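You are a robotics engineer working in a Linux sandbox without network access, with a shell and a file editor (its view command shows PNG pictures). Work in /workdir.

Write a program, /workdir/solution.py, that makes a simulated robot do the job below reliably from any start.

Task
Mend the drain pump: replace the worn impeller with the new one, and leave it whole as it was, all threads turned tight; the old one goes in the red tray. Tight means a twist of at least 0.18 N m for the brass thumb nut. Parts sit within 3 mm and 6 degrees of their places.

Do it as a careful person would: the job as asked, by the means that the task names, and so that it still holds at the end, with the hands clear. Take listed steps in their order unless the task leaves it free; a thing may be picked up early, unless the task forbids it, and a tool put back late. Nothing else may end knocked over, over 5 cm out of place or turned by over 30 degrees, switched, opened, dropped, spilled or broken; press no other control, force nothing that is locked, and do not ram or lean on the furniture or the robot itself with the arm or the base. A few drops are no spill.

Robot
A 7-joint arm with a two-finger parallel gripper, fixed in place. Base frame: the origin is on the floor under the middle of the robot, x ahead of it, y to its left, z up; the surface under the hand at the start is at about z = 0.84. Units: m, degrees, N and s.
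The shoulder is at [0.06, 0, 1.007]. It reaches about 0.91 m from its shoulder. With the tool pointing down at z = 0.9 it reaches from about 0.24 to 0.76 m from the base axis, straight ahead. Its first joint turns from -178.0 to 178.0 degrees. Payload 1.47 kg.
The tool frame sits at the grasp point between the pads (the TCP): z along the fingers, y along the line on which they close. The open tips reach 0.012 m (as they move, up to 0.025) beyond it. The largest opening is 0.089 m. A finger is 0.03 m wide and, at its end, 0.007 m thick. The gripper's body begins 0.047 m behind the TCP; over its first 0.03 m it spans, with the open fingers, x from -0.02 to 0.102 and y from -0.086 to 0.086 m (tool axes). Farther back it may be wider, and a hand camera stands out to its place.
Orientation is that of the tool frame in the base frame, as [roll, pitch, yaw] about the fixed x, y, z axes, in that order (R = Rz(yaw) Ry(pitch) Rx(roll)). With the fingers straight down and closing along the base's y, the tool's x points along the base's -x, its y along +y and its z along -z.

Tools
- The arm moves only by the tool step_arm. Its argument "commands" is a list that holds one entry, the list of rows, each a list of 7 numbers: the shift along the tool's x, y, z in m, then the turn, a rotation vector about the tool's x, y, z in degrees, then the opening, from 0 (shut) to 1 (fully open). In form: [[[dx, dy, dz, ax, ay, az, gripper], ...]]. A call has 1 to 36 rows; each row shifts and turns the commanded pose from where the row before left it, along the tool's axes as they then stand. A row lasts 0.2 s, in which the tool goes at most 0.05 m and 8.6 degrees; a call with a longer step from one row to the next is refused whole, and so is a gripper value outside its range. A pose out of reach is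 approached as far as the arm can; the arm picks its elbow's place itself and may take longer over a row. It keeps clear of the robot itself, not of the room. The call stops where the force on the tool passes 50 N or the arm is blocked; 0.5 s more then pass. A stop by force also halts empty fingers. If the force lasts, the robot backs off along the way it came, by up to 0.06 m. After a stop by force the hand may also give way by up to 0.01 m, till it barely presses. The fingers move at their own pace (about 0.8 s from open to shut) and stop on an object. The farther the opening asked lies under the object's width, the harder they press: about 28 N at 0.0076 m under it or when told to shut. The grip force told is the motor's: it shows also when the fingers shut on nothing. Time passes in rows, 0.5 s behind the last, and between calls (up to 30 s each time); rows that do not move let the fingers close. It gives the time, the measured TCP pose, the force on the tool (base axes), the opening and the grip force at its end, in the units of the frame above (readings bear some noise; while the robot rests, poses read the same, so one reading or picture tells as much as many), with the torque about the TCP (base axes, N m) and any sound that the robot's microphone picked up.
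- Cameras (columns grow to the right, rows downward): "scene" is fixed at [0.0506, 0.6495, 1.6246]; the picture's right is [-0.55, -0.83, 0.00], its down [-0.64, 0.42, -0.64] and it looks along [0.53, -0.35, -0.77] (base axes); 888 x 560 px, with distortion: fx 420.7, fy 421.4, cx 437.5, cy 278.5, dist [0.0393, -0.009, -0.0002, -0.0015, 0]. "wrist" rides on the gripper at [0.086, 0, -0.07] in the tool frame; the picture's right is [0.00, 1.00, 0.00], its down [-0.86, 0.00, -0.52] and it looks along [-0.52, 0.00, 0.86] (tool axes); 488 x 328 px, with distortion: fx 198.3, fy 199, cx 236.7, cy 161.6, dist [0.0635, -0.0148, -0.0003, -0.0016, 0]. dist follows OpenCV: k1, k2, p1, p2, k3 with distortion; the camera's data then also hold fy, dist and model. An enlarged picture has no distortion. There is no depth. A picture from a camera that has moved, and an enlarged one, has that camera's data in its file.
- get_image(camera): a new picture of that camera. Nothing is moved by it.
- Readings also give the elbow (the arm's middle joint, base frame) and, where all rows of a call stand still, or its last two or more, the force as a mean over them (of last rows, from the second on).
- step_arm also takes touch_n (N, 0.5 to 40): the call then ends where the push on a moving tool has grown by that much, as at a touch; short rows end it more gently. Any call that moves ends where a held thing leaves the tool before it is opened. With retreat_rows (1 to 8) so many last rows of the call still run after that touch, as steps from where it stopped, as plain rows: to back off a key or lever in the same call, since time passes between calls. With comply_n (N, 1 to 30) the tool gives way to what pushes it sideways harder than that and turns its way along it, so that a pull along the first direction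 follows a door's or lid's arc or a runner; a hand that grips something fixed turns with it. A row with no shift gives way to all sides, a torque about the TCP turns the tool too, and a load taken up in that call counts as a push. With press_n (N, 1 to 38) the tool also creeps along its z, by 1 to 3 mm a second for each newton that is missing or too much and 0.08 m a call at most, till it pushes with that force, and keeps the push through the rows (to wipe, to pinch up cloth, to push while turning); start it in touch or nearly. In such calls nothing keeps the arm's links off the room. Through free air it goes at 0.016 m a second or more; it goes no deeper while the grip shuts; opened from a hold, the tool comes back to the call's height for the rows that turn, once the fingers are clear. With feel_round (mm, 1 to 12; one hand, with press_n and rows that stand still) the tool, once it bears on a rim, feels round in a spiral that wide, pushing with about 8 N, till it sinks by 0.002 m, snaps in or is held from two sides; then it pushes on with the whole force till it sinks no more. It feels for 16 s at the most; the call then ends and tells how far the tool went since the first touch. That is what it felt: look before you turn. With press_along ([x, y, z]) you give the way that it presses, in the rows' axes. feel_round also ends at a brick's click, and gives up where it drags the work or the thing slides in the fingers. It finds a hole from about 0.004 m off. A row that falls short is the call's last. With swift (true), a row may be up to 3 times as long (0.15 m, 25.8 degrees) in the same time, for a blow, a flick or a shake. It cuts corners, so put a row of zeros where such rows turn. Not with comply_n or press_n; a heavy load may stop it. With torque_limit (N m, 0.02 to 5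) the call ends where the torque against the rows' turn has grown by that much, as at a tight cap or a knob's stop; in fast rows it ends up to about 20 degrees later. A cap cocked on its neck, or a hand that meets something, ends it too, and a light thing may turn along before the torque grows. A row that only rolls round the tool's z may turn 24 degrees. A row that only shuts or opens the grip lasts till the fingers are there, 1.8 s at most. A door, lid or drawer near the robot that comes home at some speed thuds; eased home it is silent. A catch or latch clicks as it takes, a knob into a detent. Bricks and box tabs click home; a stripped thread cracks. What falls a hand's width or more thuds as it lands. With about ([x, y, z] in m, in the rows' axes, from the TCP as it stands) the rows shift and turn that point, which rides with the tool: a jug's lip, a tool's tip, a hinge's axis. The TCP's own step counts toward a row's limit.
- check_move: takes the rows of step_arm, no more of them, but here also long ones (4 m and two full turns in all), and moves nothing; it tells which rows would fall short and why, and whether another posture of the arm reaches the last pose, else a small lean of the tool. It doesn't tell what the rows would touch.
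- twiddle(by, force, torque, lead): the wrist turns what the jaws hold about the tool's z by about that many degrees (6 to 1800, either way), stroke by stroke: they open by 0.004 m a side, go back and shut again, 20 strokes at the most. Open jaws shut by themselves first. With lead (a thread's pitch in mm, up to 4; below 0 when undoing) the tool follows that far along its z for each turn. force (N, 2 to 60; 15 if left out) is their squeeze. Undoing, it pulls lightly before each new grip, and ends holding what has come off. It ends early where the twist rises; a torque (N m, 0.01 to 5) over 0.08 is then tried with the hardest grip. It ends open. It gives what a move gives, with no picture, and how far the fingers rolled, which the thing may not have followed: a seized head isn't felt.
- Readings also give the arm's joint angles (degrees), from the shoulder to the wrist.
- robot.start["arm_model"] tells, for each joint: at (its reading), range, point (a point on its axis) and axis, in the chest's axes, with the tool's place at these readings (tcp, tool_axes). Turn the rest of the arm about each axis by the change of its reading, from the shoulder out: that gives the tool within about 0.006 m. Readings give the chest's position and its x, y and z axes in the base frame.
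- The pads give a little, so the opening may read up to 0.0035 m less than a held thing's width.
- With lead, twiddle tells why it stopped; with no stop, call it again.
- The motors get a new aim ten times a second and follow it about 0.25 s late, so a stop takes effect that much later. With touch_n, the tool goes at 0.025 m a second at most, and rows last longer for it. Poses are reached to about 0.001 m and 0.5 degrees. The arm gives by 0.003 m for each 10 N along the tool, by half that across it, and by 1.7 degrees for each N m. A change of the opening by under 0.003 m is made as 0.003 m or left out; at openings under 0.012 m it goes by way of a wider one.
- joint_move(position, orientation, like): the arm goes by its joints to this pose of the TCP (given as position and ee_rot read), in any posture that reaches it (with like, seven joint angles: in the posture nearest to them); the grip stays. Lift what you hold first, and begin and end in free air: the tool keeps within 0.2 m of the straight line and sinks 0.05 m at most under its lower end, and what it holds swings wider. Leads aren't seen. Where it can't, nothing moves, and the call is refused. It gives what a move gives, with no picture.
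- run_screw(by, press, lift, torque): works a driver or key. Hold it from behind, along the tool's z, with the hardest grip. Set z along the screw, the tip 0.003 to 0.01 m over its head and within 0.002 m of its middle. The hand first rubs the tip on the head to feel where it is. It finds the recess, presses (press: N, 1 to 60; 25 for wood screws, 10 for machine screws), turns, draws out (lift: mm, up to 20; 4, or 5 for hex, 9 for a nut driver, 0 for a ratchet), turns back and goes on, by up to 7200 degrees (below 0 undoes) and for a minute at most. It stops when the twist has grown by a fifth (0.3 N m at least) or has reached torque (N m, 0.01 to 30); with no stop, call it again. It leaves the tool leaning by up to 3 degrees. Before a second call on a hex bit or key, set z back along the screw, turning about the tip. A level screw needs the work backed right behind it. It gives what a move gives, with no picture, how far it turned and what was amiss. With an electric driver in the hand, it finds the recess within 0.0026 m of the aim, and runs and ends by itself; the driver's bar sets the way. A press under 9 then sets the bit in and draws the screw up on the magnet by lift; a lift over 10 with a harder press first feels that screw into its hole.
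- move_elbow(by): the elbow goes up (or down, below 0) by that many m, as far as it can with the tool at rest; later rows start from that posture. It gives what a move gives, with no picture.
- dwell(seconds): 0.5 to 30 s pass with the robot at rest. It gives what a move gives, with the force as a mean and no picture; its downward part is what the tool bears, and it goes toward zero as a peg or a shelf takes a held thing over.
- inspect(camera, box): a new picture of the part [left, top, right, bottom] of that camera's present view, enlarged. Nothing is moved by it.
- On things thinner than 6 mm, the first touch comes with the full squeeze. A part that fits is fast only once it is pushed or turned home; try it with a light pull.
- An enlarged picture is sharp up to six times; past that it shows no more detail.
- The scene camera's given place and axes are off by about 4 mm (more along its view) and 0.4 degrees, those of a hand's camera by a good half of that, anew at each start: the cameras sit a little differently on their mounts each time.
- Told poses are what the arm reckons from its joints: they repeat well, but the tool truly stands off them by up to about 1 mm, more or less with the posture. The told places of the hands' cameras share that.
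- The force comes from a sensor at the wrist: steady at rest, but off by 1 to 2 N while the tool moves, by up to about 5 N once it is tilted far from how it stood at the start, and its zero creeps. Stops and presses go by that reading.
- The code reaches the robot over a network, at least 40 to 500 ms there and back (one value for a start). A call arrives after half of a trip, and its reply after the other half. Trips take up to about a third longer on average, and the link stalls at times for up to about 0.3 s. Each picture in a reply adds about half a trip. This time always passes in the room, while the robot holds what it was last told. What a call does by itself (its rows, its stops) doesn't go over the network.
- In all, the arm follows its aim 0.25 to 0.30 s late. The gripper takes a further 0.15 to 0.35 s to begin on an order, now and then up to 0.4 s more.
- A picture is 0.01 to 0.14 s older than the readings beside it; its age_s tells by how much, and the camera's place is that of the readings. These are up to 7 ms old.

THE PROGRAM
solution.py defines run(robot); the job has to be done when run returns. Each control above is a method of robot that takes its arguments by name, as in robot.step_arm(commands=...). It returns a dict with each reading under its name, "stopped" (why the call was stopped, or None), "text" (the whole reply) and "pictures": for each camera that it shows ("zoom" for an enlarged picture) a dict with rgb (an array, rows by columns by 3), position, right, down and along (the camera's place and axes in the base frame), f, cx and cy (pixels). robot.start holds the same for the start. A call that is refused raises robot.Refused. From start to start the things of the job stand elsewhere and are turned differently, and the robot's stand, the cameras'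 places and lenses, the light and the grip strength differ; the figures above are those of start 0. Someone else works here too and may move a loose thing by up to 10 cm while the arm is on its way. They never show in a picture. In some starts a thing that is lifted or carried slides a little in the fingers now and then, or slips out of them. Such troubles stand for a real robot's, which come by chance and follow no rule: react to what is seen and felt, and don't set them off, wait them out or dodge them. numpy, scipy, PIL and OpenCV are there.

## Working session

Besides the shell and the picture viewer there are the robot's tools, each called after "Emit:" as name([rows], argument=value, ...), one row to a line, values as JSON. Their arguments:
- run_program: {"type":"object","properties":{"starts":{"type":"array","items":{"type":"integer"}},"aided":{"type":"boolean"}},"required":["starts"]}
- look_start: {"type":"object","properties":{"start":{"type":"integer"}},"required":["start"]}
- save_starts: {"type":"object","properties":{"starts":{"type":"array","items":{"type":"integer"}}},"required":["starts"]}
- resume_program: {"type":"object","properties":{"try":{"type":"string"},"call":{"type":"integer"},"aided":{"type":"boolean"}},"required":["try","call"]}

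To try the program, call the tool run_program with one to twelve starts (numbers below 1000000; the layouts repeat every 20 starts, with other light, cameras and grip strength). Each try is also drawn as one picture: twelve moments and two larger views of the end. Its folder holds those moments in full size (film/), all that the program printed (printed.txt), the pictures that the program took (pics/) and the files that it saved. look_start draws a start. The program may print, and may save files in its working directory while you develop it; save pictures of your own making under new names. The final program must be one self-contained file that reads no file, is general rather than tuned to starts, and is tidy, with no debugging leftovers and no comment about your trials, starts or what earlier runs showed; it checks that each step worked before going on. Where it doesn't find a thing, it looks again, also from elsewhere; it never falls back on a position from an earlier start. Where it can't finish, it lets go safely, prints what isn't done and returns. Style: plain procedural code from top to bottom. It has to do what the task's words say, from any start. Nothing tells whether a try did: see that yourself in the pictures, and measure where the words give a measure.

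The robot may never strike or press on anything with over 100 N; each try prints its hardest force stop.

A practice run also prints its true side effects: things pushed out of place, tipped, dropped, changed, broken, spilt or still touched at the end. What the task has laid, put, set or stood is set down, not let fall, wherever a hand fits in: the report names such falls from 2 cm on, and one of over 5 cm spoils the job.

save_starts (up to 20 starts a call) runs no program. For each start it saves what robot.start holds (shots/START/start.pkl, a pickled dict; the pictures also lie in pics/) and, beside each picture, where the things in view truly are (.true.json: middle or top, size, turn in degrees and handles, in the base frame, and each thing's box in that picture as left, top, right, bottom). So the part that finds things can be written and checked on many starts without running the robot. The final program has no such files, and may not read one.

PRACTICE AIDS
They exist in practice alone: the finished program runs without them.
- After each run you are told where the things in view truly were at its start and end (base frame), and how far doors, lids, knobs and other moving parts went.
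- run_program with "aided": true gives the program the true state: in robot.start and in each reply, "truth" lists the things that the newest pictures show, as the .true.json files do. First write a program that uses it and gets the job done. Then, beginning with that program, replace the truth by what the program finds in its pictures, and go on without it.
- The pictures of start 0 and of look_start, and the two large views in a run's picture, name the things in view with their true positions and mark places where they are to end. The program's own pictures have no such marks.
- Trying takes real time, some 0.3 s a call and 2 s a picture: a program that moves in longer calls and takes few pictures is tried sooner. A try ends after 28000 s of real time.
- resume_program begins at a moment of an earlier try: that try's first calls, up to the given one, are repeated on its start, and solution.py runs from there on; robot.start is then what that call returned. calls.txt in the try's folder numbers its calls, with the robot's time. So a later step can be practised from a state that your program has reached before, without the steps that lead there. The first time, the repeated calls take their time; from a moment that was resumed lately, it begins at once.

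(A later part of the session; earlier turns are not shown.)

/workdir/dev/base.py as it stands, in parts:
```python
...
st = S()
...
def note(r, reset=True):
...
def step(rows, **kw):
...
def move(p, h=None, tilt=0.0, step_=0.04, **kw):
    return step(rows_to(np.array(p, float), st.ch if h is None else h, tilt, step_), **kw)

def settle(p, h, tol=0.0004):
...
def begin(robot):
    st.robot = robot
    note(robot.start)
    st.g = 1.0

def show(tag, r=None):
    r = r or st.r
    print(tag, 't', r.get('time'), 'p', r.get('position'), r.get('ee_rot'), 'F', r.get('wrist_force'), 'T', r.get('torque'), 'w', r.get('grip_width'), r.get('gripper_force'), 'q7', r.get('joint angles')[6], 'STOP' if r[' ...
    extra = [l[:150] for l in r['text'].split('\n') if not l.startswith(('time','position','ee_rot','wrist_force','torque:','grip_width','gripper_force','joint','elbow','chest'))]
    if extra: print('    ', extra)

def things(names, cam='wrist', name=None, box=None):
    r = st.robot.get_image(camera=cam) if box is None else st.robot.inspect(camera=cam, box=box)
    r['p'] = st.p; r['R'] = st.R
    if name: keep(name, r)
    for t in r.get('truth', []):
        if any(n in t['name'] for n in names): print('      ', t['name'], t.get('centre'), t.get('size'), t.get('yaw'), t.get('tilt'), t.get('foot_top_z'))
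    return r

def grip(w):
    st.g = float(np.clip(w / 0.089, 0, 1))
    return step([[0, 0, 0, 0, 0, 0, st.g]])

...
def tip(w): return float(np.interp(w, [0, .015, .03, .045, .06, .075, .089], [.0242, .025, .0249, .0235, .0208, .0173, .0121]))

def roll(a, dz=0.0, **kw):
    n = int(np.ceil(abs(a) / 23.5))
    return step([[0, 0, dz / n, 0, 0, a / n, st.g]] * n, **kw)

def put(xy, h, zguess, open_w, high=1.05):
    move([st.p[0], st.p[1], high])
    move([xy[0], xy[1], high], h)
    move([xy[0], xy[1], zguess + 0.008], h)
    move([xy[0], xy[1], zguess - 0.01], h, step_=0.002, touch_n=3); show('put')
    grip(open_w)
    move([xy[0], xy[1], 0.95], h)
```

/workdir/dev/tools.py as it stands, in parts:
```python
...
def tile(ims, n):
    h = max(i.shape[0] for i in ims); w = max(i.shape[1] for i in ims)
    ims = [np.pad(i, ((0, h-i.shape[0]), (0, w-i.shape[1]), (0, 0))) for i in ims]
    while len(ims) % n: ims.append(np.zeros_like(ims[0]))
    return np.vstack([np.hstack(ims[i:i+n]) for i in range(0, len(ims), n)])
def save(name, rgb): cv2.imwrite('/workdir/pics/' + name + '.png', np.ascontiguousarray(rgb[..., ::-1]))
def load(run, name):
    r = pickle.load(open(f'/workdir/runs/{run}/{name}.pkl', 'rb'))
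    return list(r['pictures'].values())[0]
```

View /workdir/pics/t.png

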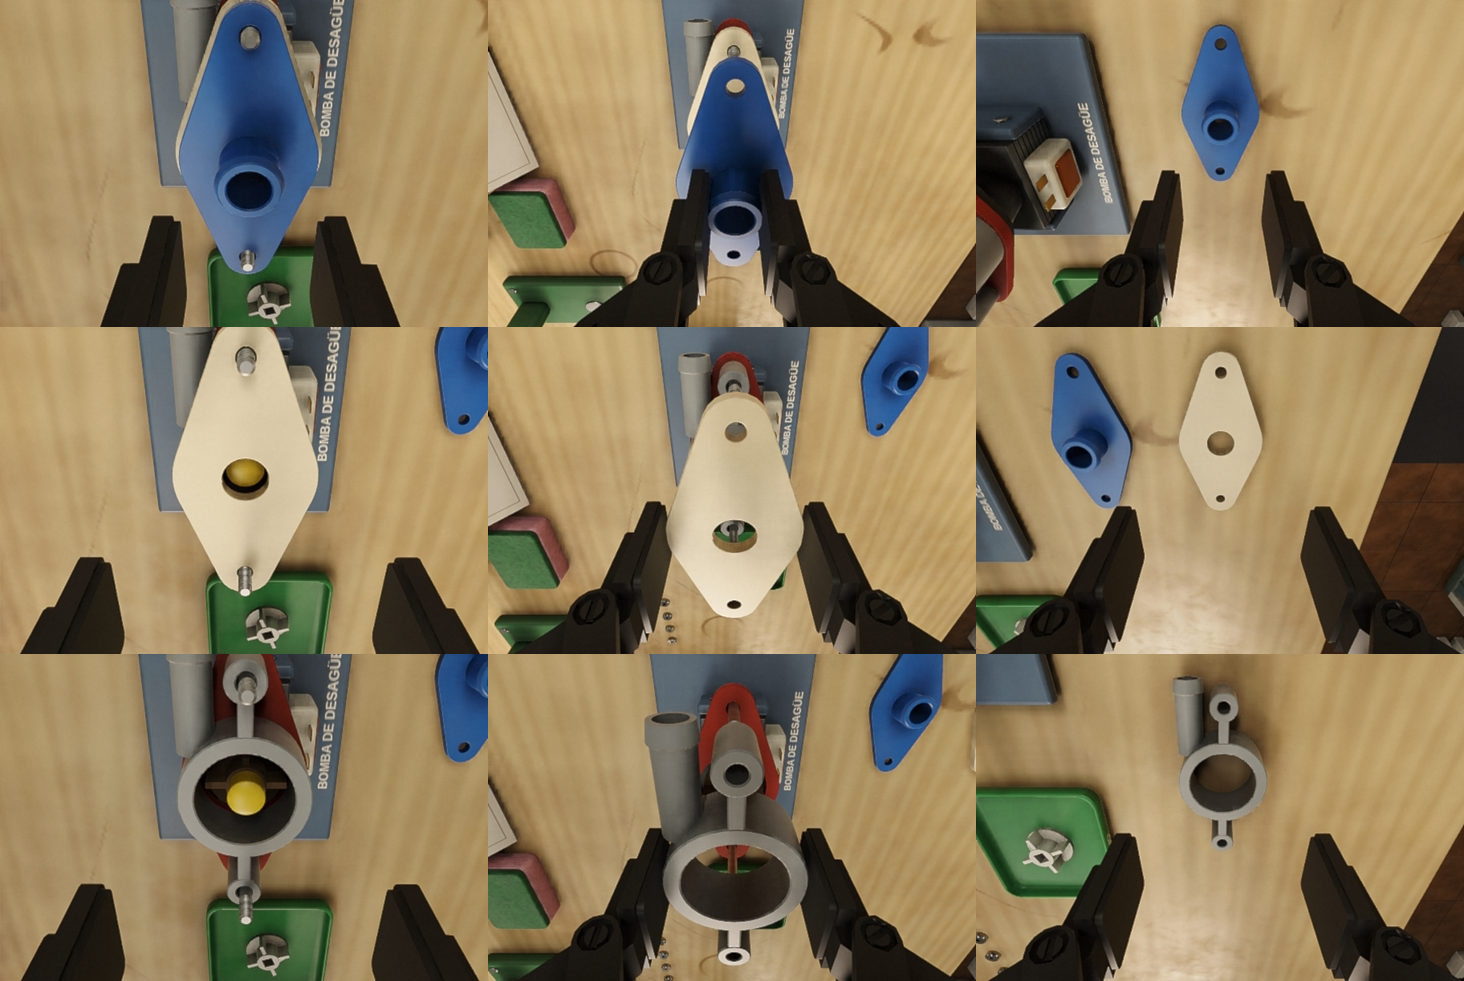

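View /workdir/pics/t2.png

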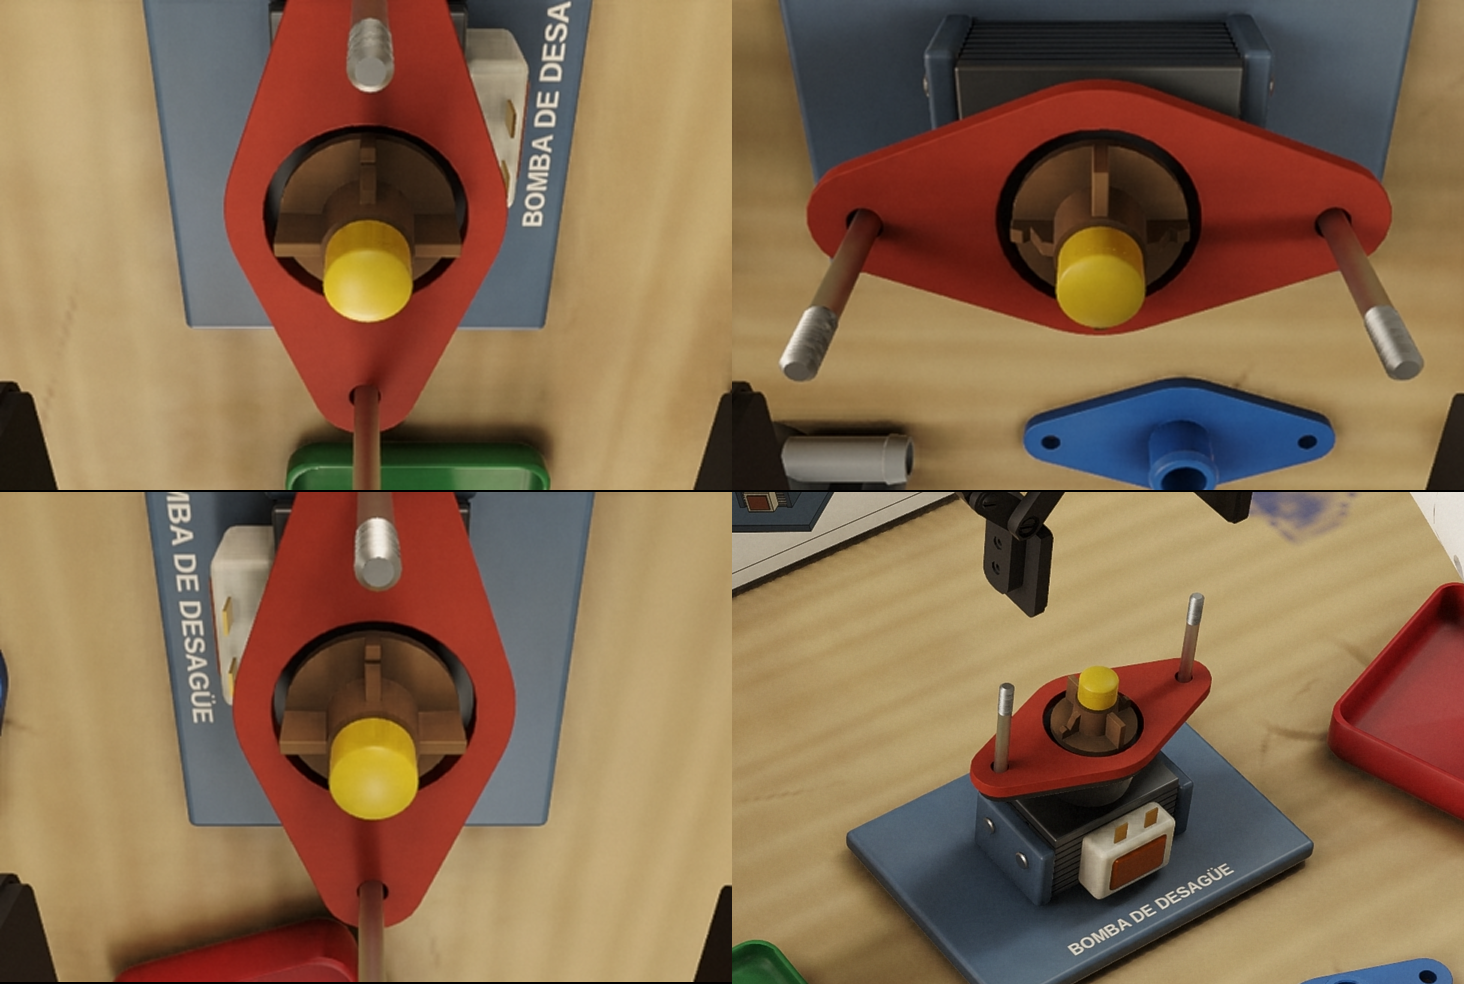

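```bash
cd /workdir && cat > dev/e1.py <<'EOF'
def run(robot):
    begin(robot)
    c = [0.58, 0.17]
    grip(0.03)
    move([*c, 1.0], 90)
    settle([*c, 0.9395 + tip(0.016)], 90); show('cap')
    grip(0); show('shut')
    for i in range(6):
        move(st.cp + [0, 0, 0.002], 90, step_=0.002); show('pull')
        if i > 1 and st.r['wrist_force'][2] > -1.5: break
    move([*c, 1.0], 90, step_=0.004, touch_n=20); show('lift')
    things(['cap'], name='cap_c', box=[177, 150, 297, 270])
    put([0.36, -0.05], 90, 0.84 + 0.0015 + 0.025, 0.03, high=1.02)
    things(['cap'], name='cap_d', box=[177, 105, 297, 225])
    move([0.36, -0.05, 1.02])
    grip(0.05)
    move([*c, 1.02], 90)
    move([*c, 1.0], 90)
    things(['imp'], name='old_a', box=[177, 105, 297, 225])
    settle([*c, 0.926 + tip(0.034)], 90); show('imp')
    grip(0); show('shut')
    for i in range(6):
        move(st.cp + [0, 0, 0.002], 90, step_=0.002); show('pull')
        if i > 1 and st.r['wrist_force'][2] > -1.5: break
    move([*c, 1.0], 90, step_=0.004, touch_n=20); show('lift')
    things(['imp'], name='old_c', box=[177, 150, 297, 270])
    put([0.543, -0.032], 200, 0.844 + 0.005 + 0.025, 0.046, high=1.02)
    things(['imp'], name='old_d')
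    move([0.543, -0.032, 1.02])
    grip(0.089)
    for h in (180, 90):
        move([*c, 1.02], h)
        move([*c, 0.99], h)
        things([], name=f'shaft{h}', box=[197, 125, 277, 205])
    move([*c, 1.02])
    move([0.56, 0.37, 1.02], 155)
    move([0.56, 0.37, 0.92], 155)
    things(['imp'], name='new_a', box=[197, 125, 277, 205])
    grip(0.046)
    settle([0.56, 0.37, 0.844 + 0.005 + tip(0.026)], 155); show('new')
    grip(0); show('shut')
    move([0.56, 0.37, 1.02], 155)
    things(['new'], name='new_c', box=[177, 150, 297, 270])
    move([*c, 1.02], 135)
    settle([*c, 0.98], 135)
    things(['new'], name='new_d', box=[177, 150, 297, 270])
EOF
cat dev/base.py dev/e1.py > solution.py; tail -2 runs/009_start0/calls.txt
```

```text
168 278.7 s step_arm
169 278.8 s inspect
```

Emit:
resume_program(try="runs/009_start0", call=168, aided=true)

```text
start 0: the program ran to its end; ended at 377 s after 80 calls; force stops 0; side effects: pump impeller is still touched; picture: runs/010_start0/film.png
truly, at the start (base frame, m): new impeller middle [0.56, 0.37, 0.852], turned -70.0 degrees; red pump gasket middle [0.58, 0.17, 0.921], turned -90.0 degrees; grey pump chamber middle [0.58, 0.168, 0.937], turned -90.0 degrees; cream wear plate middle [0.58, 0.17, 0.954], turned -90.0 degrees; blue pump cover middle [0.58, 0.17, 0.97], turned -90.0 degrees; brass thumb nut middle [0.58, 0.218, 0.973], turned -90.0 degrees; brass thumb nut middle [0.58, 0.122, 0.973], turned -90.0 degrees; pump scrap top [0.543, -0.032, 0.844], turned -70.0 degrees; red tray middle [0.543, -0.032, 0.852], turned -70.0 degrees; laundry card middle [0.53, -0.36, 0.84], turned -90.0 degrees; bag sealer arm middle [0.78, -0.307, 0.999], turned to -0.0 degrees (shut 0.0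, open 24.0); lid middle [0.871, -0.199, 1.019], turned 101.0 degrees; bag sealer middle [0.715, -0.335, 0.89], turned -90.0 degrees; drain pump motor middle [0.58, 0.17, 0.905], turned -90.0 degrees
truly, at the end (base frame, m): new impeller middle [0.58, 0.17, 0.958], turned -90.0 degrees; red pump gasket middle [0.58, 0.17, 0.921], turned -90.0 degrees; grey pump chamber middle [0.419, 0.298, 0.853], turned -90.0 degrees; cream wear plate middle [0.35, 0.14, 0.843], turned -90.0 degrees; blue pump cover middle [0.44, 0.14, 0.853], turned -90.0 degrees; yellow shaft cap middle [0.359, -0.05, 0.846], turned -90.0 degrees; brass thumb nut middle [0.38, 0.02, 0.85], turned 177.0 degrees; brass thumb nut middle [0.441, 0.019, 0.85], turned 178.0 degrees; worn impeller middle [0.543, -0.032, 0.852], turned 20.0 degrees; drain pump motor middle [0.58, 0.17, 0.905], turned -90.0 degrees; green spares tray middle [0.56, 0.37, 0.847], turned -90.0 degrees; red tray middle [0.543, -0.032, 0.852], turned -70.0 degrees; sponge middle [0.83, 0.35, 0.856]; drain pump leaflet middle [0.905, 0.072, 0.973], turned -90.0 degrees; press stud middle [0.68, 0.47, 0.842], turned 90.0 degrees; press stud middle [0.68, 0.505, 0.842], turned 90.0 degrees
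truly, parts that move: bag sealer arm turns from 0 (shut) to 24 (open) degrees: -0 at the start, -0 to -0 on the way, -0 at the end; spray bottle trigger turns from 0 (shut) to 20 (open) degrees: -0 at the start, -0 to -0 on the way, -0 at the end; stud press lever turns from 0 (shut) to 38 (open) degrees: -0 at the start, -0 to -0 on the way, -0 at the end
worn impeller [0.58, 0.17, 0.929] [0.036, 0.036, 0.016] -90.0 0 [0.921, 0.937]
imp t 318.4 p [0.5797, 0.1702, 0.9496] [-179.9, -0.1, -89.7] F [-0.4, 0.2, 0.2] T [-0.04, -0.04, 0.0] w 0.05 0.1 q7 68.1 
shut t 319.9 p [0.5797, 0.1705, 0.9498] [-180.0, 0.0, -89.7] F [-0.7, 0.3, 0.3] T [-0.05, -0.08, 0.0] w 0.036 28.5 q7 68.1 
     ['mean force: [-0.41, 0.37, 0.25]']
pull t 321.0 p [0.5797, 0.1705, 0.9498] [179.9, 0.0, -89.7] F [0.0, 0.0, -4.6] T [-0.05, -0.09, 0.02] w 0.036 28.0 q7 68.1 
pull t 322.1 p [0.5797, 0.1705, 0.9498] [179.9, 0.0, -89.7] F [-0.1, -0.4, -10.4] T [-0.04, -0.08, 0.01] w 0.036 27.9 q7 68.2 
pull t 323.2 p [0.5798, 0.1705, 0.9498] [179.8, 0.0, -89.7] F [0.2, -1.0, -14.7] T [-0.09, -0.08, -0.01] w 0.036 27.8 q7 68.2 
pull t 324.2 p [0.5798, 0.1707, 0.9517] [179.7, 0.0, -89.6] F [-0.3, -1.3, -15.2] T [-0.08, -0.06, 0.0] w 0.036 27.7 q7 68.3 
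pull t 325.3 p [0.5797, 0.1705, 0.9536] [179.7, 0.1, -89.6] F [-0.7, 1.2, -14.9] T [-0.02, -0.05, 0.0] w 0.036 28.2 q7 68.2 
pull t 326.4 p [0.5802, 0.1706, 0.9554] [179.6, 0.1, -89.6] F [-2.1, 0.1, -14.9] T [-0.06, -0.03, 0.0] w 0.036 28.2 q7 68.4 
lift t 329.1 p [0.5803, 0.1699, 0.9989] [179.9, 0.0, -89.7] F [-0.4, 0.1, 0.2] T [-0.03, -0.06, 0.01] w 0.036 27.3 q7 69.9 
       new impeller [0.56, 0.37, 0.852] [0.036, 0.036, 0.016] -70.0 0 [0.844, 0.86]
       worn impeller [0.58, 0.17, 0.978] [0.036, 0.036, 0.016] -90.0 0 [0.97, 0.986]
put t 337.5 p [0.5435, -0.0318, 0.873] [-179.9, 0.3, 20.0] F [-0.7, 0.3, 0.8] T [-0.04, -0.08, 0.0] w 0.036 28.3 q7 -61.2 STOP
     ["stopped in row 7: the force on the tool changed by as much as was asked; the commanded pose now lies on the row's line, as far along as the tool got"]
       new impeller [0.56, 0.37, 0.852] [0.036, 0.036, 0.016] -70.0 0 [0.844, 0.86]
       worn impeller [0.543, -0.032, 0.852] [0.036, 0.036, 0.016] 20.0 0 [0.844, 0.86]
       new impeller [0.56, 0.37, 0.852] [0.036, 0.036, 0.016] -70.0 0 [0.844, 0.86]
       worn impeller [0.543, -0.032, 0.852] [0.036, 0.036, 0.016] 20.0 0 [0.844, 0.86]
new t 364.0 p [0.5601, 0.3697, 0.8742] [-180.0, 0.1, -24.8] F [-0.5, 0.1, 0.5] T [-0.02, -0.07, 0.01] w 0.0461 0.0 q7 28.5 
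shut t 365.5 p [0.5599, 0.37, 0.8742] [-179.9, 0.2, -24.8] F [-0.4, 0.0, 0.5] T [-0.01, -0.05, 0.01] w 0.0275 28.1 q7 28.5 
     ['mean force: [-0.42, 0.07, 0.4]']
       new impeller [0.56, 0.371, 0.997] [0.036, 0.036, 0.016] -70.0 0 [0.989, 1.005]
       new impeller [0.58, 0.169, 0.958] [0.036, 0.036, 0.016] -90.0 1 [0.949, 0.966]
```

```bash
cd /workdir/runs; cut -c1-170 010_start0/printed.txt | head -32
```

```text
cap t 288.0 p [0.58, 0.1699, 0.9648] [-179.9, -0.1, -90.2] F [0.0, 0.3, 0.6] T [-0.04, 0.01, 0.01] w 0.0295 0.1 q7 69.0 
shut t 289.5 p [0.58, 0.1695, 0.9647] [-179.9, -0.1, -90.2] F [0.4, 0.0, 0.4] T [-0.03, -0.01, 0.0] w 0.016 28.3 q7 69.0 
     ['mean force: [0.03, 0.19, 0.38]']
pull t 290.6 p [0.58, 0.1695, 0.9647] [180.0, -0.1, -90.2] F [0.4, -0.2, -4.2] T [-0.06, -0.05, 0.0] w 0.016 27.8 q7 69.1 
pull t 291.7 p [0.58, 0.1695, 0.9647] [180.0, -0.1, -90.2] F [0.1, -0.4, -9.8] T [-0.07, -0.05, 0.0] w 0.016 27.5 q7 69.1 
pull t 293.5 p [0.5792, 0.17, 0.9695] [-179.9, -0.1, -90.2] F [-0.4, 0.2, 0.4] T [-0.04, -0.05, 0.01] w 0.016 28.3 q7 69.2 
     ['heard: pop']
lift t 296.6 p [0.5792, 0.1696, 1.0002] [-179.9, -0.1, -90.2] F [-0.4, 0.2, 0.4] T [-0.04, -0.05, 0.01] w 0.016 28.1 q7 70.1 
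       yellow shaft cap [0.579, 0.17, 0.979] [0.016, 0.016, 0.012] -90.0 0 [0.973, 0.985]
put t 303.5 p [0.359, -0.0507, 0.8671] [-179.9, -0.1, -90.2] F [-0.4, 0.4, 0.7] T [-0.05, -0.02, 0.01] w 0.016 27.9 q7 30.3 STOP
     ["stopped in row 6: the force on the tool changed by as much as was asked; the commanded pose now lies on the row's line, as far along as the tool got"]
       yellow shaft cap [0.359, -0.05, 0.846] [0.016, 0.016, 0.012] -90.0 0 [0.84, 0.852]
       new impeller [0.56, 0.37, 0.852] [0.036, 0.036, 0.016] -70.0 0 [0.844, 0.86]
       worn impeller [0.58, 0.17, 0.929] [0.036, 0.036, 0.016] -90.0 0 [0.921, 0.937]
imp t 318.4 p [0.5797, 0.1702, 0.9496] [-179.9, -0.1, -89.7] F [-0.4, 0.2, 0.2] T [-0.04, -0.04, 0.0] w 0.05 0.1 q7 68.1 
shut t 319.9 p [0.5797, 0.1705, 0.9498] [-180.0, 0.0, -89.7] F [-0.7, 0.3, 0.3] T [-0.05, -0.08, 0.0] w 0.036 28.5 q7 68.1 
     ['mean force: [-0.41, 0.37, 0.25]']
pull t 321.0 p [0.5797, 0.1705, 0.9498] [179.9, 0.0, -89.7] F [0.0, 0.0, -4.6] T [-0.05, -0.09, 0.02] w 0.036 28.0 q7 68.1 
pull t 322.1 p [0.5797, 0.1705, 0.9498] [179.9, 0.0, -89.7] F [-0.1, -0.4, -10.4] T [-0.04, -0.08, 0.01] w 0.036 27.9 q7 68.2 
pull t 323.2 p [0.5798, 0.1705, 0.9498] [179.8, 0.0, -89.7] F [0.2, -1.0, -14.7] T [-0.09, -0.08, -0.01] w 0.036 27.8 q7 68.2 
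pull t 324.2 p [0.5798, 0.1707, 0.9517] [179.7, 0.0, -89.6] F [-0.3, -1.3, -15.2] T [-0.08, -0.06, 0.0] w 0.036 27.7 q7 68.3 
pull t 325.3 p [0.5797, 0.1705, 0.9536] [179.7, 0.1, -89.6] F [-0.7, 1.2, -14.9] T [-0.02, -0.05, 0.0] w 0.036 28.2 q7 68.2 
pull t 326.4 p [0.5802, 0.1706, 0.9554] [179.6, 0.1, -89.6] F [-2.1, 0.1, -14.9] T [-0.06, -0.03, 0.0] w 0.036 28.2 q7 68.4 
lift t 329.1 p [0.5803, 0.1699, 0.9989] [179.9, 0.0, -89.7] F [-0.4, 0.1, 0.2] T [-0.03, -0.06, 0.01] w 0.036 27.3 q7 69.9 
       new impeller [0.56, 0.37, 0.852] [0.036, 0.036, 0.016] -70.0 0 [0.844, 0.86]
       worn impeller [0.58, 0.17, 0.978] [0.036, 0.036, 0.016] -90.0 0 [0.97, 0.986]
put t 337.5 p [0.5435, -0.0318, 0.873] [-179.9, 0.3, 20.0] F [-0.7, 0.3, 0.8] T [-0.04, -0.08, 0.0] w 0.036 28.3 q7 -61.2 STOP
     ["stopped in row 7: the force on the tool changed by as much as was asked; the commanded pose now lies on the row's line, as far along as the tool got"]
       new impeller [0.56, 0.37, 0.852] [0.036, 0.036, 0.016] -70.0 0 [0.844, 0.86]
       worn impeller [0.543, -0.032, 0.852] [0.036, 0.036, 0.016] 20.0 0 [0.844, 0.86]
       new impeller [0.56, 0.37, 0.852] [0.036, 0.036, 0.016] -70.0 0 [0.844, 0.86]
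       worn impeller [0.543, -0.032, 0.852] [0.036, 0.036, 0.016] 20.0 0 [0.844, 0.86]
```

```bash
cd /workdir/dev; python3 -c "
from tools import *
R='010_start0'
save('t',tile([load(R,n)['rgb'] for n in ('cap_c','cap_d','old_a','old_c','shaft180','shaft90','new_a','new_c','new_d')],3))
"; tail -2 ../runs/010_start0/calls.txt
```

```text
247 376.6 s step_arm
248 376.8 s inspect
```

View /workdir/pics/t.png

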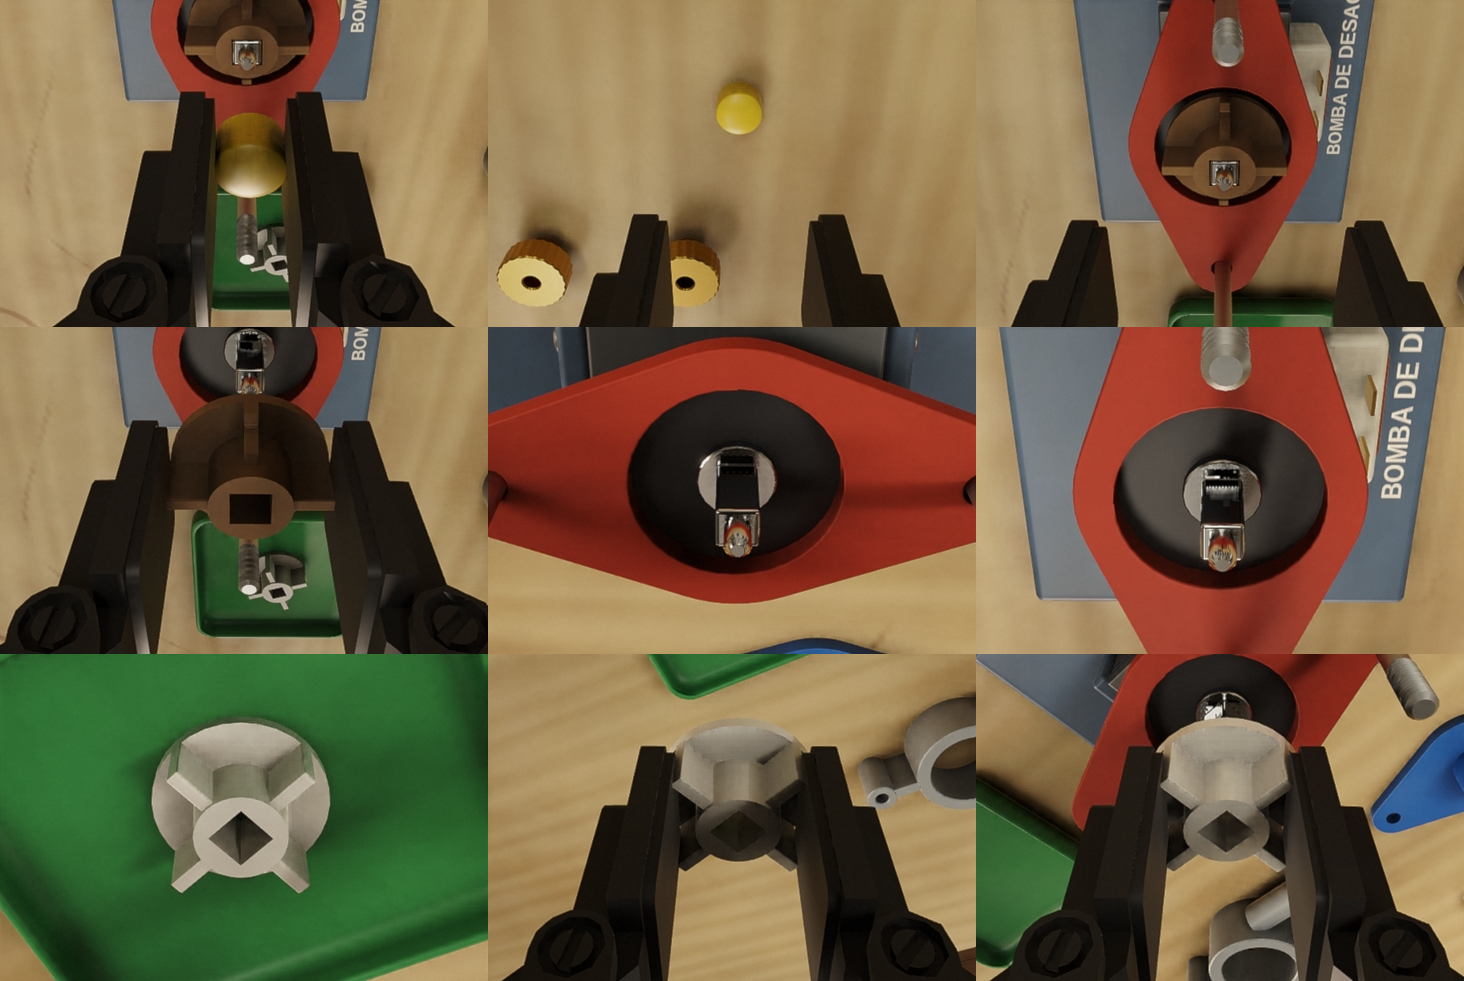

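```bash
cd /workdir && cat > dev/e1.py <<'EOF'
c = np.array([0.58, 0.17])
def brief(tag):
    r = st.r
    heard = [l for l in r['text'].split('\n') if l.startswith(('heard', 'stopped', 'felt', 'feel')) and 'as much as was asked' not in l]
    print(tag, 'p', np.round((st.p - [*c, 0]) * 1000, 1), 'h %.1f' % st.h, 'F', r['wrist_force'], 'w', r['grip_width'], heard)

def tol(name, h, ztop, zseat, offs, xy=c):
    for dx, dy, dh in offs:
        p = xy + np.array([dx, dy]) / 1000
        settle([*p, ztop], h + dh)
        move([*p, zseat - 0.002], h + dh, step_=0.0015, touch_n=4)
        brief(f'{name} off {dx},{dy},{dh} left {1000 * (st.p[2] - zseat):.1f}')
        move([*p, ztop], h + dh, step_=0.005)

def push(tag, depth=0.03):
    for i in range(12):
        step([[0, 0, 0.001, 0, 0, 0, st.g]] * 2); brief(tag)
        if st.r['wrist_force'][2] > 32 or st.r['stopped']: break

def take(xy, h, z, open_w):
    move([*st.cp[:2], 1.03]); move([*xy, 1.03], h); grip(open_w)
    move([*xy, z + 0.03], h)
    settle([*xy, z], h); grip(0); brief('take')
    move([*xy, 1.03], h)

def run(robot):
    begin(robot)
    st.g = 0
    tol('imp', 135, 0.98, 0.9512, [(0, 0, 0), (1, 0, 0), (2, 0, 0), (0, -1.5, 0), (0, 0, 3), (0, 0, 7)])
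    settle([*c, 0.98], 135)
    move([*c, 0.95], 135, step_=0.0015, touch_n=8); brief('imp in')
    push('imp')
    things(['new'])
    move([*c, st.p[2]], 135); grip(0.04)
    take([0.359, -0.05], 90, 0.8668, 0.03)
    move([*c, 1.03], 90)
    tol('cap', 90, 0.98, 0.9648, [(0, 0, 0), (1, 0, 0), (2, 0, 0), (0, -1.5, 0)])
    settle([*c, 0.98], 90)
    move([*c, 0.96], 90, step_=0.0015, touch_n=4); brief('cap in')
    push('cap')
    things(['cap', 'new'])
    move([*c, st.p[2]], 90); grip(0.03)
    offs = [(0, 0, 0), (1, 0, 0), (2, 0, 0), (0, 1, 0), (0, -2, 0), (0, 0, 1), (0, 0, 2)]
    for name, xy, z, zb, ow in (('chamber', [0.4192, 0.30], 0.8703, 0.924, 0.07), ('plate', [0.3502, 0.1396], 0.862, 0.951, 0.07), ('cover', [0.44, 0.1398], 0.8751, 0.957, 0.036)):
        take(xy, 90, z, ow)
        move([*c, 1.03], 90)
        zs = z - 0.84 + zb
        zt = z - 0.84 + 0.973
        tol(name, 90, zt, zs, offs)
        settle([*c, zt], 90)
        move([*c, zs - 0.002], 90, step_=0.0015, touch_n=6); brief(f'{name} in {1000 * (st.p[2] - zs):.1f}')
        grip(ow)
        things([name])
    take([0.4406, 0.0195], 180, 0.8748, 0.036)
    move([0.58, 0.122, 1.03], 330)
    settle([0.58, 0.122, 1.01], 330)
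    things(['nut'], name='nut_d', box=[177, 150, 297, 270])
EOF
cat dev/base.py dev/e1.py > solution.py
```

```text
(no output)
```

Emit:
resume_program(try="runs/010_start0", call=248, aided=true)

```text
start 0: the program ran to its end; ended at 799 s after 302 calls; force stops 0; side effects: pump nut is still touched; picture: runs/011_start0/film.png
truly, at the start (base frame, m): new impeller middle [0.56, 0.37, 0.852], turned -70.0 degrees; red pump gasket middle [0.58, 0.17, 0.921], turned -90.0 degrees; grey pump chamber middle [0.58, 0.168, 0.937], turned -90.0 degrees; cream wear plate middle [0.58, 0.17, 0.954], turned -90.0 degrees; blue pump cover middle [0.58, 0.17, 0.97], turned -90.0 degrees; brass thumb nut middle [0.58, 0.218, 0.973], turned -90.0 degrees; brass thumb nut middle [0.58, 0.122, 0.973], turned -90.0 degrees; pump scrap top [0.543, -0.032, 0.844], turned -70.0 degrees; red tray middle [0.543, -0.032, 0.852], turned -70.0 degrees; laundry card middle [0.53, -0.36, 0.84], turned -90.0 degrees; bag sealer arm middle [0.78, -0.307, 0.999], turned to -0.0 degrees (shut 0.0, open 24.0); lid middle [0.871, -0.199, 1.019], turned 101.0 degrees; bag sealer middle [0.715, -0.335, 0.89], turned -90.0 degrees; drain pump motor middle [0.58, 0.17, 0.905], turned -90.0 degrees
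truly, at the end (base frame, m): red pump gasket middle [0.58, 0.17, 0.921], turned -90.0 degrees; grey pump chamber middle [0.58, 0.168, 0.937], turned -90.0 degrees; cream wear plate middle [0.58, 0.17, 0.954], turned -90.0 degrees; blue pump cover middle [0.58, 0.17, 0.97], turned -90.0 degrees; brass thumb nut middle [0.38, 0.02, 0.85], turned 177.0 degrees; brass thumb nut middle [0.58, 0.122, 0.984], turned -31.0 degrees; worn impeller middle [0.543, -0.032, 0.852], turned 20.0 degrees; pump scrap top [0.543, -0.032, 0.844], turned -70.0 degrees; drain pump motor middle [0.58, 0.17, 0.905], turned -90.0 degrees; red tray middle [0.543, -0.032, 0.852], turned -70.0 degrees; green spares tray middle [0.56, 0.37, 0.847], turned -90.0 degrees; drain pump leaflet middle [0.905, 0.072, 0.973], turned -90.0 degrees; sponge middle [0.83, 0.35, 0.856]; press stud middle [0.68, 0.47, 0.842], turned 90.0 degrees; press stud middle [0.68, 0.505, 0.842], turned 90.0 degrees; spray bottle trigger middle [0.95, 0.334, 1.065], turned to -0.0 degrees (shut 0.0, open 20.0)
truly, parts that move: bag sealer arm turns from 0 (shut) to 24 (open) degrees: -0 at the start, -0 to -0 on the way, -0 at the end; spray bottle trigger turns from 0 (shut) to 20 (open) degrees: -0 at the start, -0 to -0 on the way, -0 at the end
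-0.5, 1.3, -0.7] w 0.056 []
chamber off 0,0,1 left -0.3 p [ 0.00e+00 -3.00e-01  9.54e+02] h 91.0 F [-0.3, -0.3, 1.0] w 0.056 []
chamber off 0,0,2 left 44.2 p [ 2.000e-01 -6.000e-01  9.985e+02] h 91.9 F [-0.7, -0.3, 0.8] w 0.056 []
chamber in -0.1 p [-1.000e-01  3.000e-01  9.542e+02] h 90.1 F [-2.1, 0.4, 3.9] w 0.056 []
       grey pump chamber [0.58, 0.168, 0.937] [0.117, 0.056, 0.027] -90.0 0 [0.924, 0.951]
take p [-229.8  -30.5  862.8] h 90.1 F [-0.6, 0.1, 0.5] w 0.058 []
plate off 0,0,0 left 1.1 p [-2.000e-01 -4.000e-01  9.741e+02] h 90.1 F [-0.7, 0.0, 1.0] w 0.058 []
plate off 1,0,0 left 1.1 p [3.000e-01 3.000e-01 9.741e+02] h 90.1 F [-0.4, 0.3, 1.0] w 0.058 []
plate off 2,0,0 left 18.0 p [1.30e+00 1.00e-01 9.91e+02] h 89.6 F [-1.1, 0.3, 0.6] w 0.058 []
plate off 0,1,0 left 0.9 p [-5.000e-01  8.000e-01  9.739e+02] h 90.1 F [-0.8, 0.1, 1.0] w 0.058 []
plate off 0,-2,0 left 10.9 p [-1.000e-01 -9.000e-01  9.839e+02] h 89.9 F [-0.3, 1.0, 0.0] w 0.058 []
plate off 0,0,1 left 0.9 p [-1.000e-01 -5.000e-01  9.739e+02] h 90.9 F [-0.6, 0.2, 1.0] w 0.058 []
plate off 0,0,2 left 17.6 p [6.000e-01 1.000e-01 9.906e+02] h 91.7 F [-0.6, 0.1, 0.6] w 0.058 []
plate in 1.0 p [2.00e-01 1.00e-01 9.74e+02] h 90.0 F [-0.7, 0.2, 1.1] w 0.058 []
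       cream wear plate [0.58, 0.17, 0.954] [0.12, 0.058, 0.006] -90.0 0 [0.951, 0.957]
take p [-140.1  -30.3  875.1] h 90.1 F [-0.6, 0.3, 0.5] w 0.022 []
cover off 0,0,0 left -0.1 p [-2.00e-01 -4.00e-01  9.92e+02] h 90.0 F [-0.6, 0.4, 1.2] w 0.022 []
cover off 1,0,0 left 0.0 p [ 5.000e-01 -2.000e-01  9.921e+02] h 90.0 F [-0.7, 0.3, 1.0] w 0.022 []
cover off 2,0,0 left 11.3 p [ 1.9000e+00 -1.0000e-01  1.0034e+03] h 90.0 F [-1.0, 0.1, 0.8] w 0.022 []
cover off 0,1,0 left 0.0 p [6.000e-01 6.000e-01 9.921e+02] h 90.1 F [-0.7, 0.2, 0.9] w 0.022 []
cover off 0,-2,0 left 10.9 p [   0.    -1.1 1003. ] h 90.1 F [-0.6, 0.6, 0.7] w 0.022 []
cover off 0,0,1 left -0.2 p [-3.000e-01  0.000e+00  9.919e+02] h 90.9 F [-0.3, 0.3, 1.3] w 0.022 []
cover off 0,0,2 left 11.3 p [-1.0000e-01 -1.0000e-01  1.0034e+03] h 92.1 F [-0.6, 0.2, 1.4] w 0.022 []
cover in -0.2 p [0.000e+00 1.000e-01 9.919e+02] h 89.9 F [-0.6, 0.6, 3.8] w 0.022 []
       blue pump cover [0.58, 0.17, 0.97] [0.117, 0.054, 0.026] -90.0 0 [0.957, 0.983]
take p [-139.2 -150.7  874.9] h 179.9 F [-0.4, 0.2, 0.8] w 0.0268 []
       brass thumb nut [0.38, 0.02, 0.85] [0.027, 0.027, 0.02] 177.0 0 [0.84, 0.86]
       brass thumb nut [0.58, 0.123, 0.984] [0.027, 0.027, 0.02] -31.0 0 [0.974, 0.994]
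```

```bash
cd /workdir/runs; cut -c1-130 011_start0/printed.txt | head -62; tail -1 011_start0/calls.txt
```

```text
imp off 0,0,0 left 12.8 p [3.00e-01 2.00e-01 9.64e+02] h 135.0 F [-0.2, 0.4, 0.6] w 0.0275 []
imp off 1,0,0 left 15.4 p [  1.    0.  966.6] h 135.0 F [-1.0, 0.0, 0.4] w 0.0275 []
imp off 2,0,0 left 20.3 p [ 2.000e+00 -3.000e-01  9.715e+02] h 135.0 F [-1.5, -0.1, 0.1] w 0.0275 []
imp off 0,-1.5,0 left 14.8 p [ 0.00e+00 -2.00e-01  9.66e+02] h 135.0 F [-0.1, 0.9, 0.4] w 0.0275 []
imp off 0,0,3 left 14.1 p [-2.000e-01 -2.000e-01  9.653e+02] h 137.9 F [0.5, 0.2, -0.7] w 0.0275 []
imp off 0,0,7 left 14.6 p [0.000e+00 2.000e-01 9.658e+02] h 142.2 F [-0.6, 0.1, 0.6] w 0.0275 []
imp in p [ 4.000e-01 -3.000e-01  9.637e+02] h 135.0 F [-0.2, 0.0, 0.0] w 0.0275 []
imp p [ 4.000e-01 -3.000e-01  9.637e+02] h 135.0 F [-1.4, 0.2, 3.9] w 0.0275 []
imp p [ 4.000e-01 -4.000e-01  9.637e+02] h 135.1 F [-2.4, 0.3, 7.1] w 0.0275 []
imp p [ 4.000e-01 -1.000e-01  9.624e+02] h 135.1 F [-2.7, 0.5, 8.2] w 0.0275 []
imp p [ 3.000e-01 -1.000e-01  9.619e+02] h 135.1 F [-3.1, 1.0, 10.3] w 0.0275 []
imp p [ 2.000e-01 -3.000e-01  9.611e+02] h 135.1 F [-3.9, 1.0, 12.3] w 0.0275 []
imp p [ 4.000e-01 -3.000e-01  9.601e+02] h 135.1 F [-4.2, 1.4, 13.2] w 0.0275 []
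imp p [ 4.0e-01 -3.0e-01  9.6e+02] h 135.1 F [-5.3, 1.6, 16.7] w 0.0275 []
imp p [ 2.00e-01 -2.00e-01  9.58e+02] h 135.1 F [-5.7, 1.7, 16.6] w 0.0275 []
imp p [ 4.000e-01 -3.000e-01  9.561e+02] h 135.1 F [-6.0, 1.8, 16.7] w 0.0275 []
imp p [ 3.000e-01 -3.000e-01  9.544e+02] h 135.1 F [-6.4, 1.7, 16.8] w 0.0275 []
imp p [ 4.000e-01 -3.000e-01  9.525e+02] h 135.1 F [-6.3, 1.8, 16.8] w 0.0275 []
imp p [ 3.000e-01 -3.000e-01  9.514e+02] h 135.1 F [-7.1, 2.0, 18.9] w 0.0275 []
       new impeller [0.58, 0.17, 0.929] [0.036, 0.036, 0.016] -90.0 0 [0.921, 0.937]
take p [-221.2 -219.8  866.8] h 90.0 F [-0.7, 0.2, 0.2] w 0.016 []
cap off 0,0,0 left 0.8 p [-2.000e-01  3.000e-01  9.656e+02] h 90.0 F [-0.7, 0.3, 0.4] w 0.016 []
cap off 1,0,0 left 5.0 p [ 6.000e-01 -5.000e-01  9.698e+02] h 90.0 F [-0.8, 0.5, 0.4] w 0.016 []
cap off 2,0,0 left 5.1 p [1.200e+00 2.000e-01 9.699e+02] h 90.0 F [-1.1, 0.4, 0.4] w 0.016 []
cap off 0,-1.5,0 left 4.7 p [-1.000e-01 -9.000e-01  9.695e+02] h 90.0 F [-0.5, 0.8, 0.6] w 0.016 []
cap in p [1.000e-01 4.000e-01 9.683e+02] h 90.0 F [-1.0, 0.5, 0.1] w 0.016 []
cap p [1.000e-01 1.000e-01 9.666e+02] h 90.0 F [-1.1, 0.5, 0.1] w 0.016 []
cap p [1.000e-01 0.000e+00 9.655e+02] h 90.0 F [-0.3, 1.7, 2.5] w 0.016 []
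cap p [2.000e-01 0.000e+00 9.654e+02] h 90.0 F [-1.5, 1.2, 6.0] w 0.016 []
cap p [3.000e-01 1.000e-01 9.654e+02] h 90.0 F [-2.3, 1.2, 9.0] w 0.016 []
cap p [4.000e-01 1.000e-01 9.653e+02] h 90.0 F [-3.4, 1.6, 12.1] w 0.016 []
cap p [3.000e-01 1.000e-01 9.653e+02] h 90.0 F [-4.0, 1.9, 15.2] w 0.016 []
cap p [3.000e-01 1.000e-01 9.653e+02] h 90.0 F [-5.2, 1.9, 18.5] w 0.016 []
cap p [3.000e-01 1.000e-01 9.652e+02] h 90.0 F [-5.7, 2.1, 21.4] w 0.016 []
cap p [-1.000e-01  4.000e-01  9.642e+02] h 90.0 F [-6.3, 2.3, 22.6] w 0.016 ['heard: snap']
cap p [-2.000e-01  3.000e-01  9.638e+02] h 90.1 F [-4.9, 3.2, 23.8] w 0.016 []
cap p [0.000e+00 1.000e-01 9.615e+02] h 90.0 F [-6.8, 2.0, 24.6] w 0.016 []
cap p [0.000e+00 1.000e-01 9.611e+02] h 90.0 F [-7.6, 2.5, 27.5] w 0.016 []
       new impeller [0.58, 0.17, 0.929] [0.036, 0.036, 0.016] -90.0 0 [0.921, 0.937]
       yellow shaft cap [0.58, 0.17, 0.944] [0.016, 0.016, 0.012] -90.0 0 [0.938, 0.95]
take p [-160.4  128.8  869.9] h 90.0 F [-0.4, 0.0, 0.3] w 0.056 []
chamber off 0,0,0 left -0.1 p [ 5.000e-01 -4.000e-01  9.542e+02] h 90.0 F [-0.6, 0.0, 0.9] w 0.056 []
chamber off 1,0,0 left -0.2 p [ 6.000e-01 -2.000e-01  9.541e+02] h 90.0 F [-0.9, 0.1, 1.0] w 0.056 []
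chamber off 2,0,0 left 43.9 p [ 1.100e+00 -4.000e-01  9.982e+02] h 89.9 F [-1.2, -0.3, 0.2] w 0.056 []
chamber off 0,1,0 left 17.6 p [1.000e-01 2.000e-01 9.719e+02] h 90.0 F [-0.7, -0.5, -0.3] w 0.056 []
chamber off 0,-2,0 left 33.5 p [-2.000e-01 -1.200e+00  9.878e+02] h 90.0 F [-0.5, 1.3, -0.7] w 0.056 []
chamber off 0,0,1 left -0.3 p [ 0.00e+00 -3.00e-01  9.54e+02] h 91.0 F [-0.3, -0.3, 1.0] w 0.056 []
chamber off 0,0,2 left 44.2 p [ 2.000e-01 -6.000e-01  9.985e+02] h 91.9 F [-0.7, -0.3, 0.8] w 0.056 []
chamber in -0.1 p [-1.000e-01  3.000e-01  9.542e+02] h 90.1 F [-2.1, 0.4, 3.9] w 0.056 []
       grey pump chamber [0.58, 0.168, 0.937] [0.117, 0.056, 0.027] -90.0 0 [0.924, 0.951]
take p [-229.8  -30.5  862.8] h 90.1 F [-0.6, 0.1, 0.5] w 0.058 []
plate off 0,0,0 left 1.1 p [-2.000e-01 -4.000e-01  9.741e+02] h 90.1 F [-0.7, 0.0, 1.0] w 0.058 []
plate off 1,0,0 left 1.1 p [3.000e-01 3.000e-01 9.741e+02] h 90.1 F [-0.4, 0.3, 1.0] w 0.058 []
plate off 2,0,0 left 18.0 p [1.30e+00 1.00e-01 9.91e+02] h 89.6 F [-1.1, 0.3, 0.6] w 0.058 []
plate off 0,1,0 left 0.9 p [-5.000e-01  8.000e-01  9.739e+02] h 90.1 F [-0.8, 0.1, 1.0] w 0.058 []
plate off 0,-2,0 left 10.9 p [-1.000e-01 -9.000e-01  9.839e+02] h 89.9 F [-0.3, 1.0, 0.0] w 0.058 []
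plate off 0,0,1 left 0.9 p [-1.000e-01 -5.000e-01  9.739e+02] h 90.9 F [-0.6, 0.2, 1.0] w 0.058 []
plate off 0,0,2 left 17.6 p [6.000e-01 1.000e-01 9.906e+02] h 91.7 F [-0.6, 0.1, 0.6] w 0.058 []
plate in 1.0 p [2.00e-01 1.00e-01 9.74e+02] h 90.0 F [-0.7, 0.2, 1.1] w 0.058 []
       cream wear plate [0.58, 0.17, 0.954] [0.12, 0.058, 0.006] -90.0 0 [0.951, 0.957]
take p [-140.1  -30.3  875.1] h 90.1 F [-0.6, 0.3, 0.5] w 0.022 []
cover off 0,0,0 left -0.1 p [-2.00e-01 -4.00e-01  9.92e+02] h 90.0 F [-0.6, 0.4, 1.2] w 0.022 []
550 798.7 s inspect
```

```bash
cd /workdir && python3 - <<'EOF'
s=open('dev/e1.py').read()
s=s[:s.index('def run(')].replace("np.round((st.p - [*c, 0]) * 1000, 1)","np.round((st.p - [*c, 0]) * 1000, 1).tolist()").replace("'w', r['grip_width'], heard","'T', r['torque'], 'w', r['grip_width'], heard")
s+='''
def run(robot):
    begin(robot)
    st.g = 0
    for k, y in enumerate((0.122, 0.218)):
        xy = np.array([0.58, y])
        if k == 0:
            tol('nut', 330, 1.01, 1.003, [(0, 0, 0), (1, 0, 0), (2, 0, 0), (0, -2, 0)], xy)
        else:
            grip(0.036)
            take([0.38, 0.02], 180, 0.8748, 0.036)
            move([*xy, 1.03], 330)
        settle([*xy, 1.01], 330)
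        roll(0.01); 
        move([*xy, 1.01], 50)
        settle([*xy, 1.01], 50)
        move([*xy, 0.99], 50, step_=0.0015, touch_n=4); brief('touch')
        z = st.p[2]
        move([*xy, z - 0.001], 50)
        sg = 1
        if k == 0:
            roll(-300)
            move([*xy, 1.01]); settle([*xy, 1.01], 350)
            move([*xy, 0.99], step_=0.0015, touch_n=4); brief('touch')
            move([*xy, st.p[2] - 0.001])
        else:
            move([*xy, 1.01]); settle([*xy, 1.01], 355)
            move([*xy, 0.99], step_=0.0015, touch_n=4); brief('touch')
            move([*xy, st.p[2] - 0.001])
        for i in range(10):
            r = roll(310, 0.0009, torque_limit=0.1); brief('rolled')
            things(['nut'])
            if r['stopped']: break
            if i == 0:
                step([[0, 0, -0.003, 0, 0, 0, 0]]); brief('pull')
                step([[0, 0, 0.003, 0, 0, 0, 0]])
            grip(0.036); roll(-310); grip(0)
        if k == 0:
            for i in range(14):
                step([[0, 0, 0, 0, 0, 2.0, 0]] * 2); brief('tight')
            things(['nut'])
            grip(0.036); grip(0)
            for i in range(6):
                step([[0, 0, 0, 0, 0, -2.0, 0]] * 1); brief('undo')
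            things(['nut'])
        else:
            r = note(robot.twiddle(by=200, force=30, torque=0.25, lead=1.0)); show('tw')
            things(['nut'])
            grip(0)
            for i in range(6):
                step([[0, 0, 0, 0, 0, -1.0, 0]] * 1); brief('undo')
'''
open('dev/e1.py','w').write(s)
EOF
cat dev/base.py dev/e1.py > solution.py
```

```text
(no output)
```

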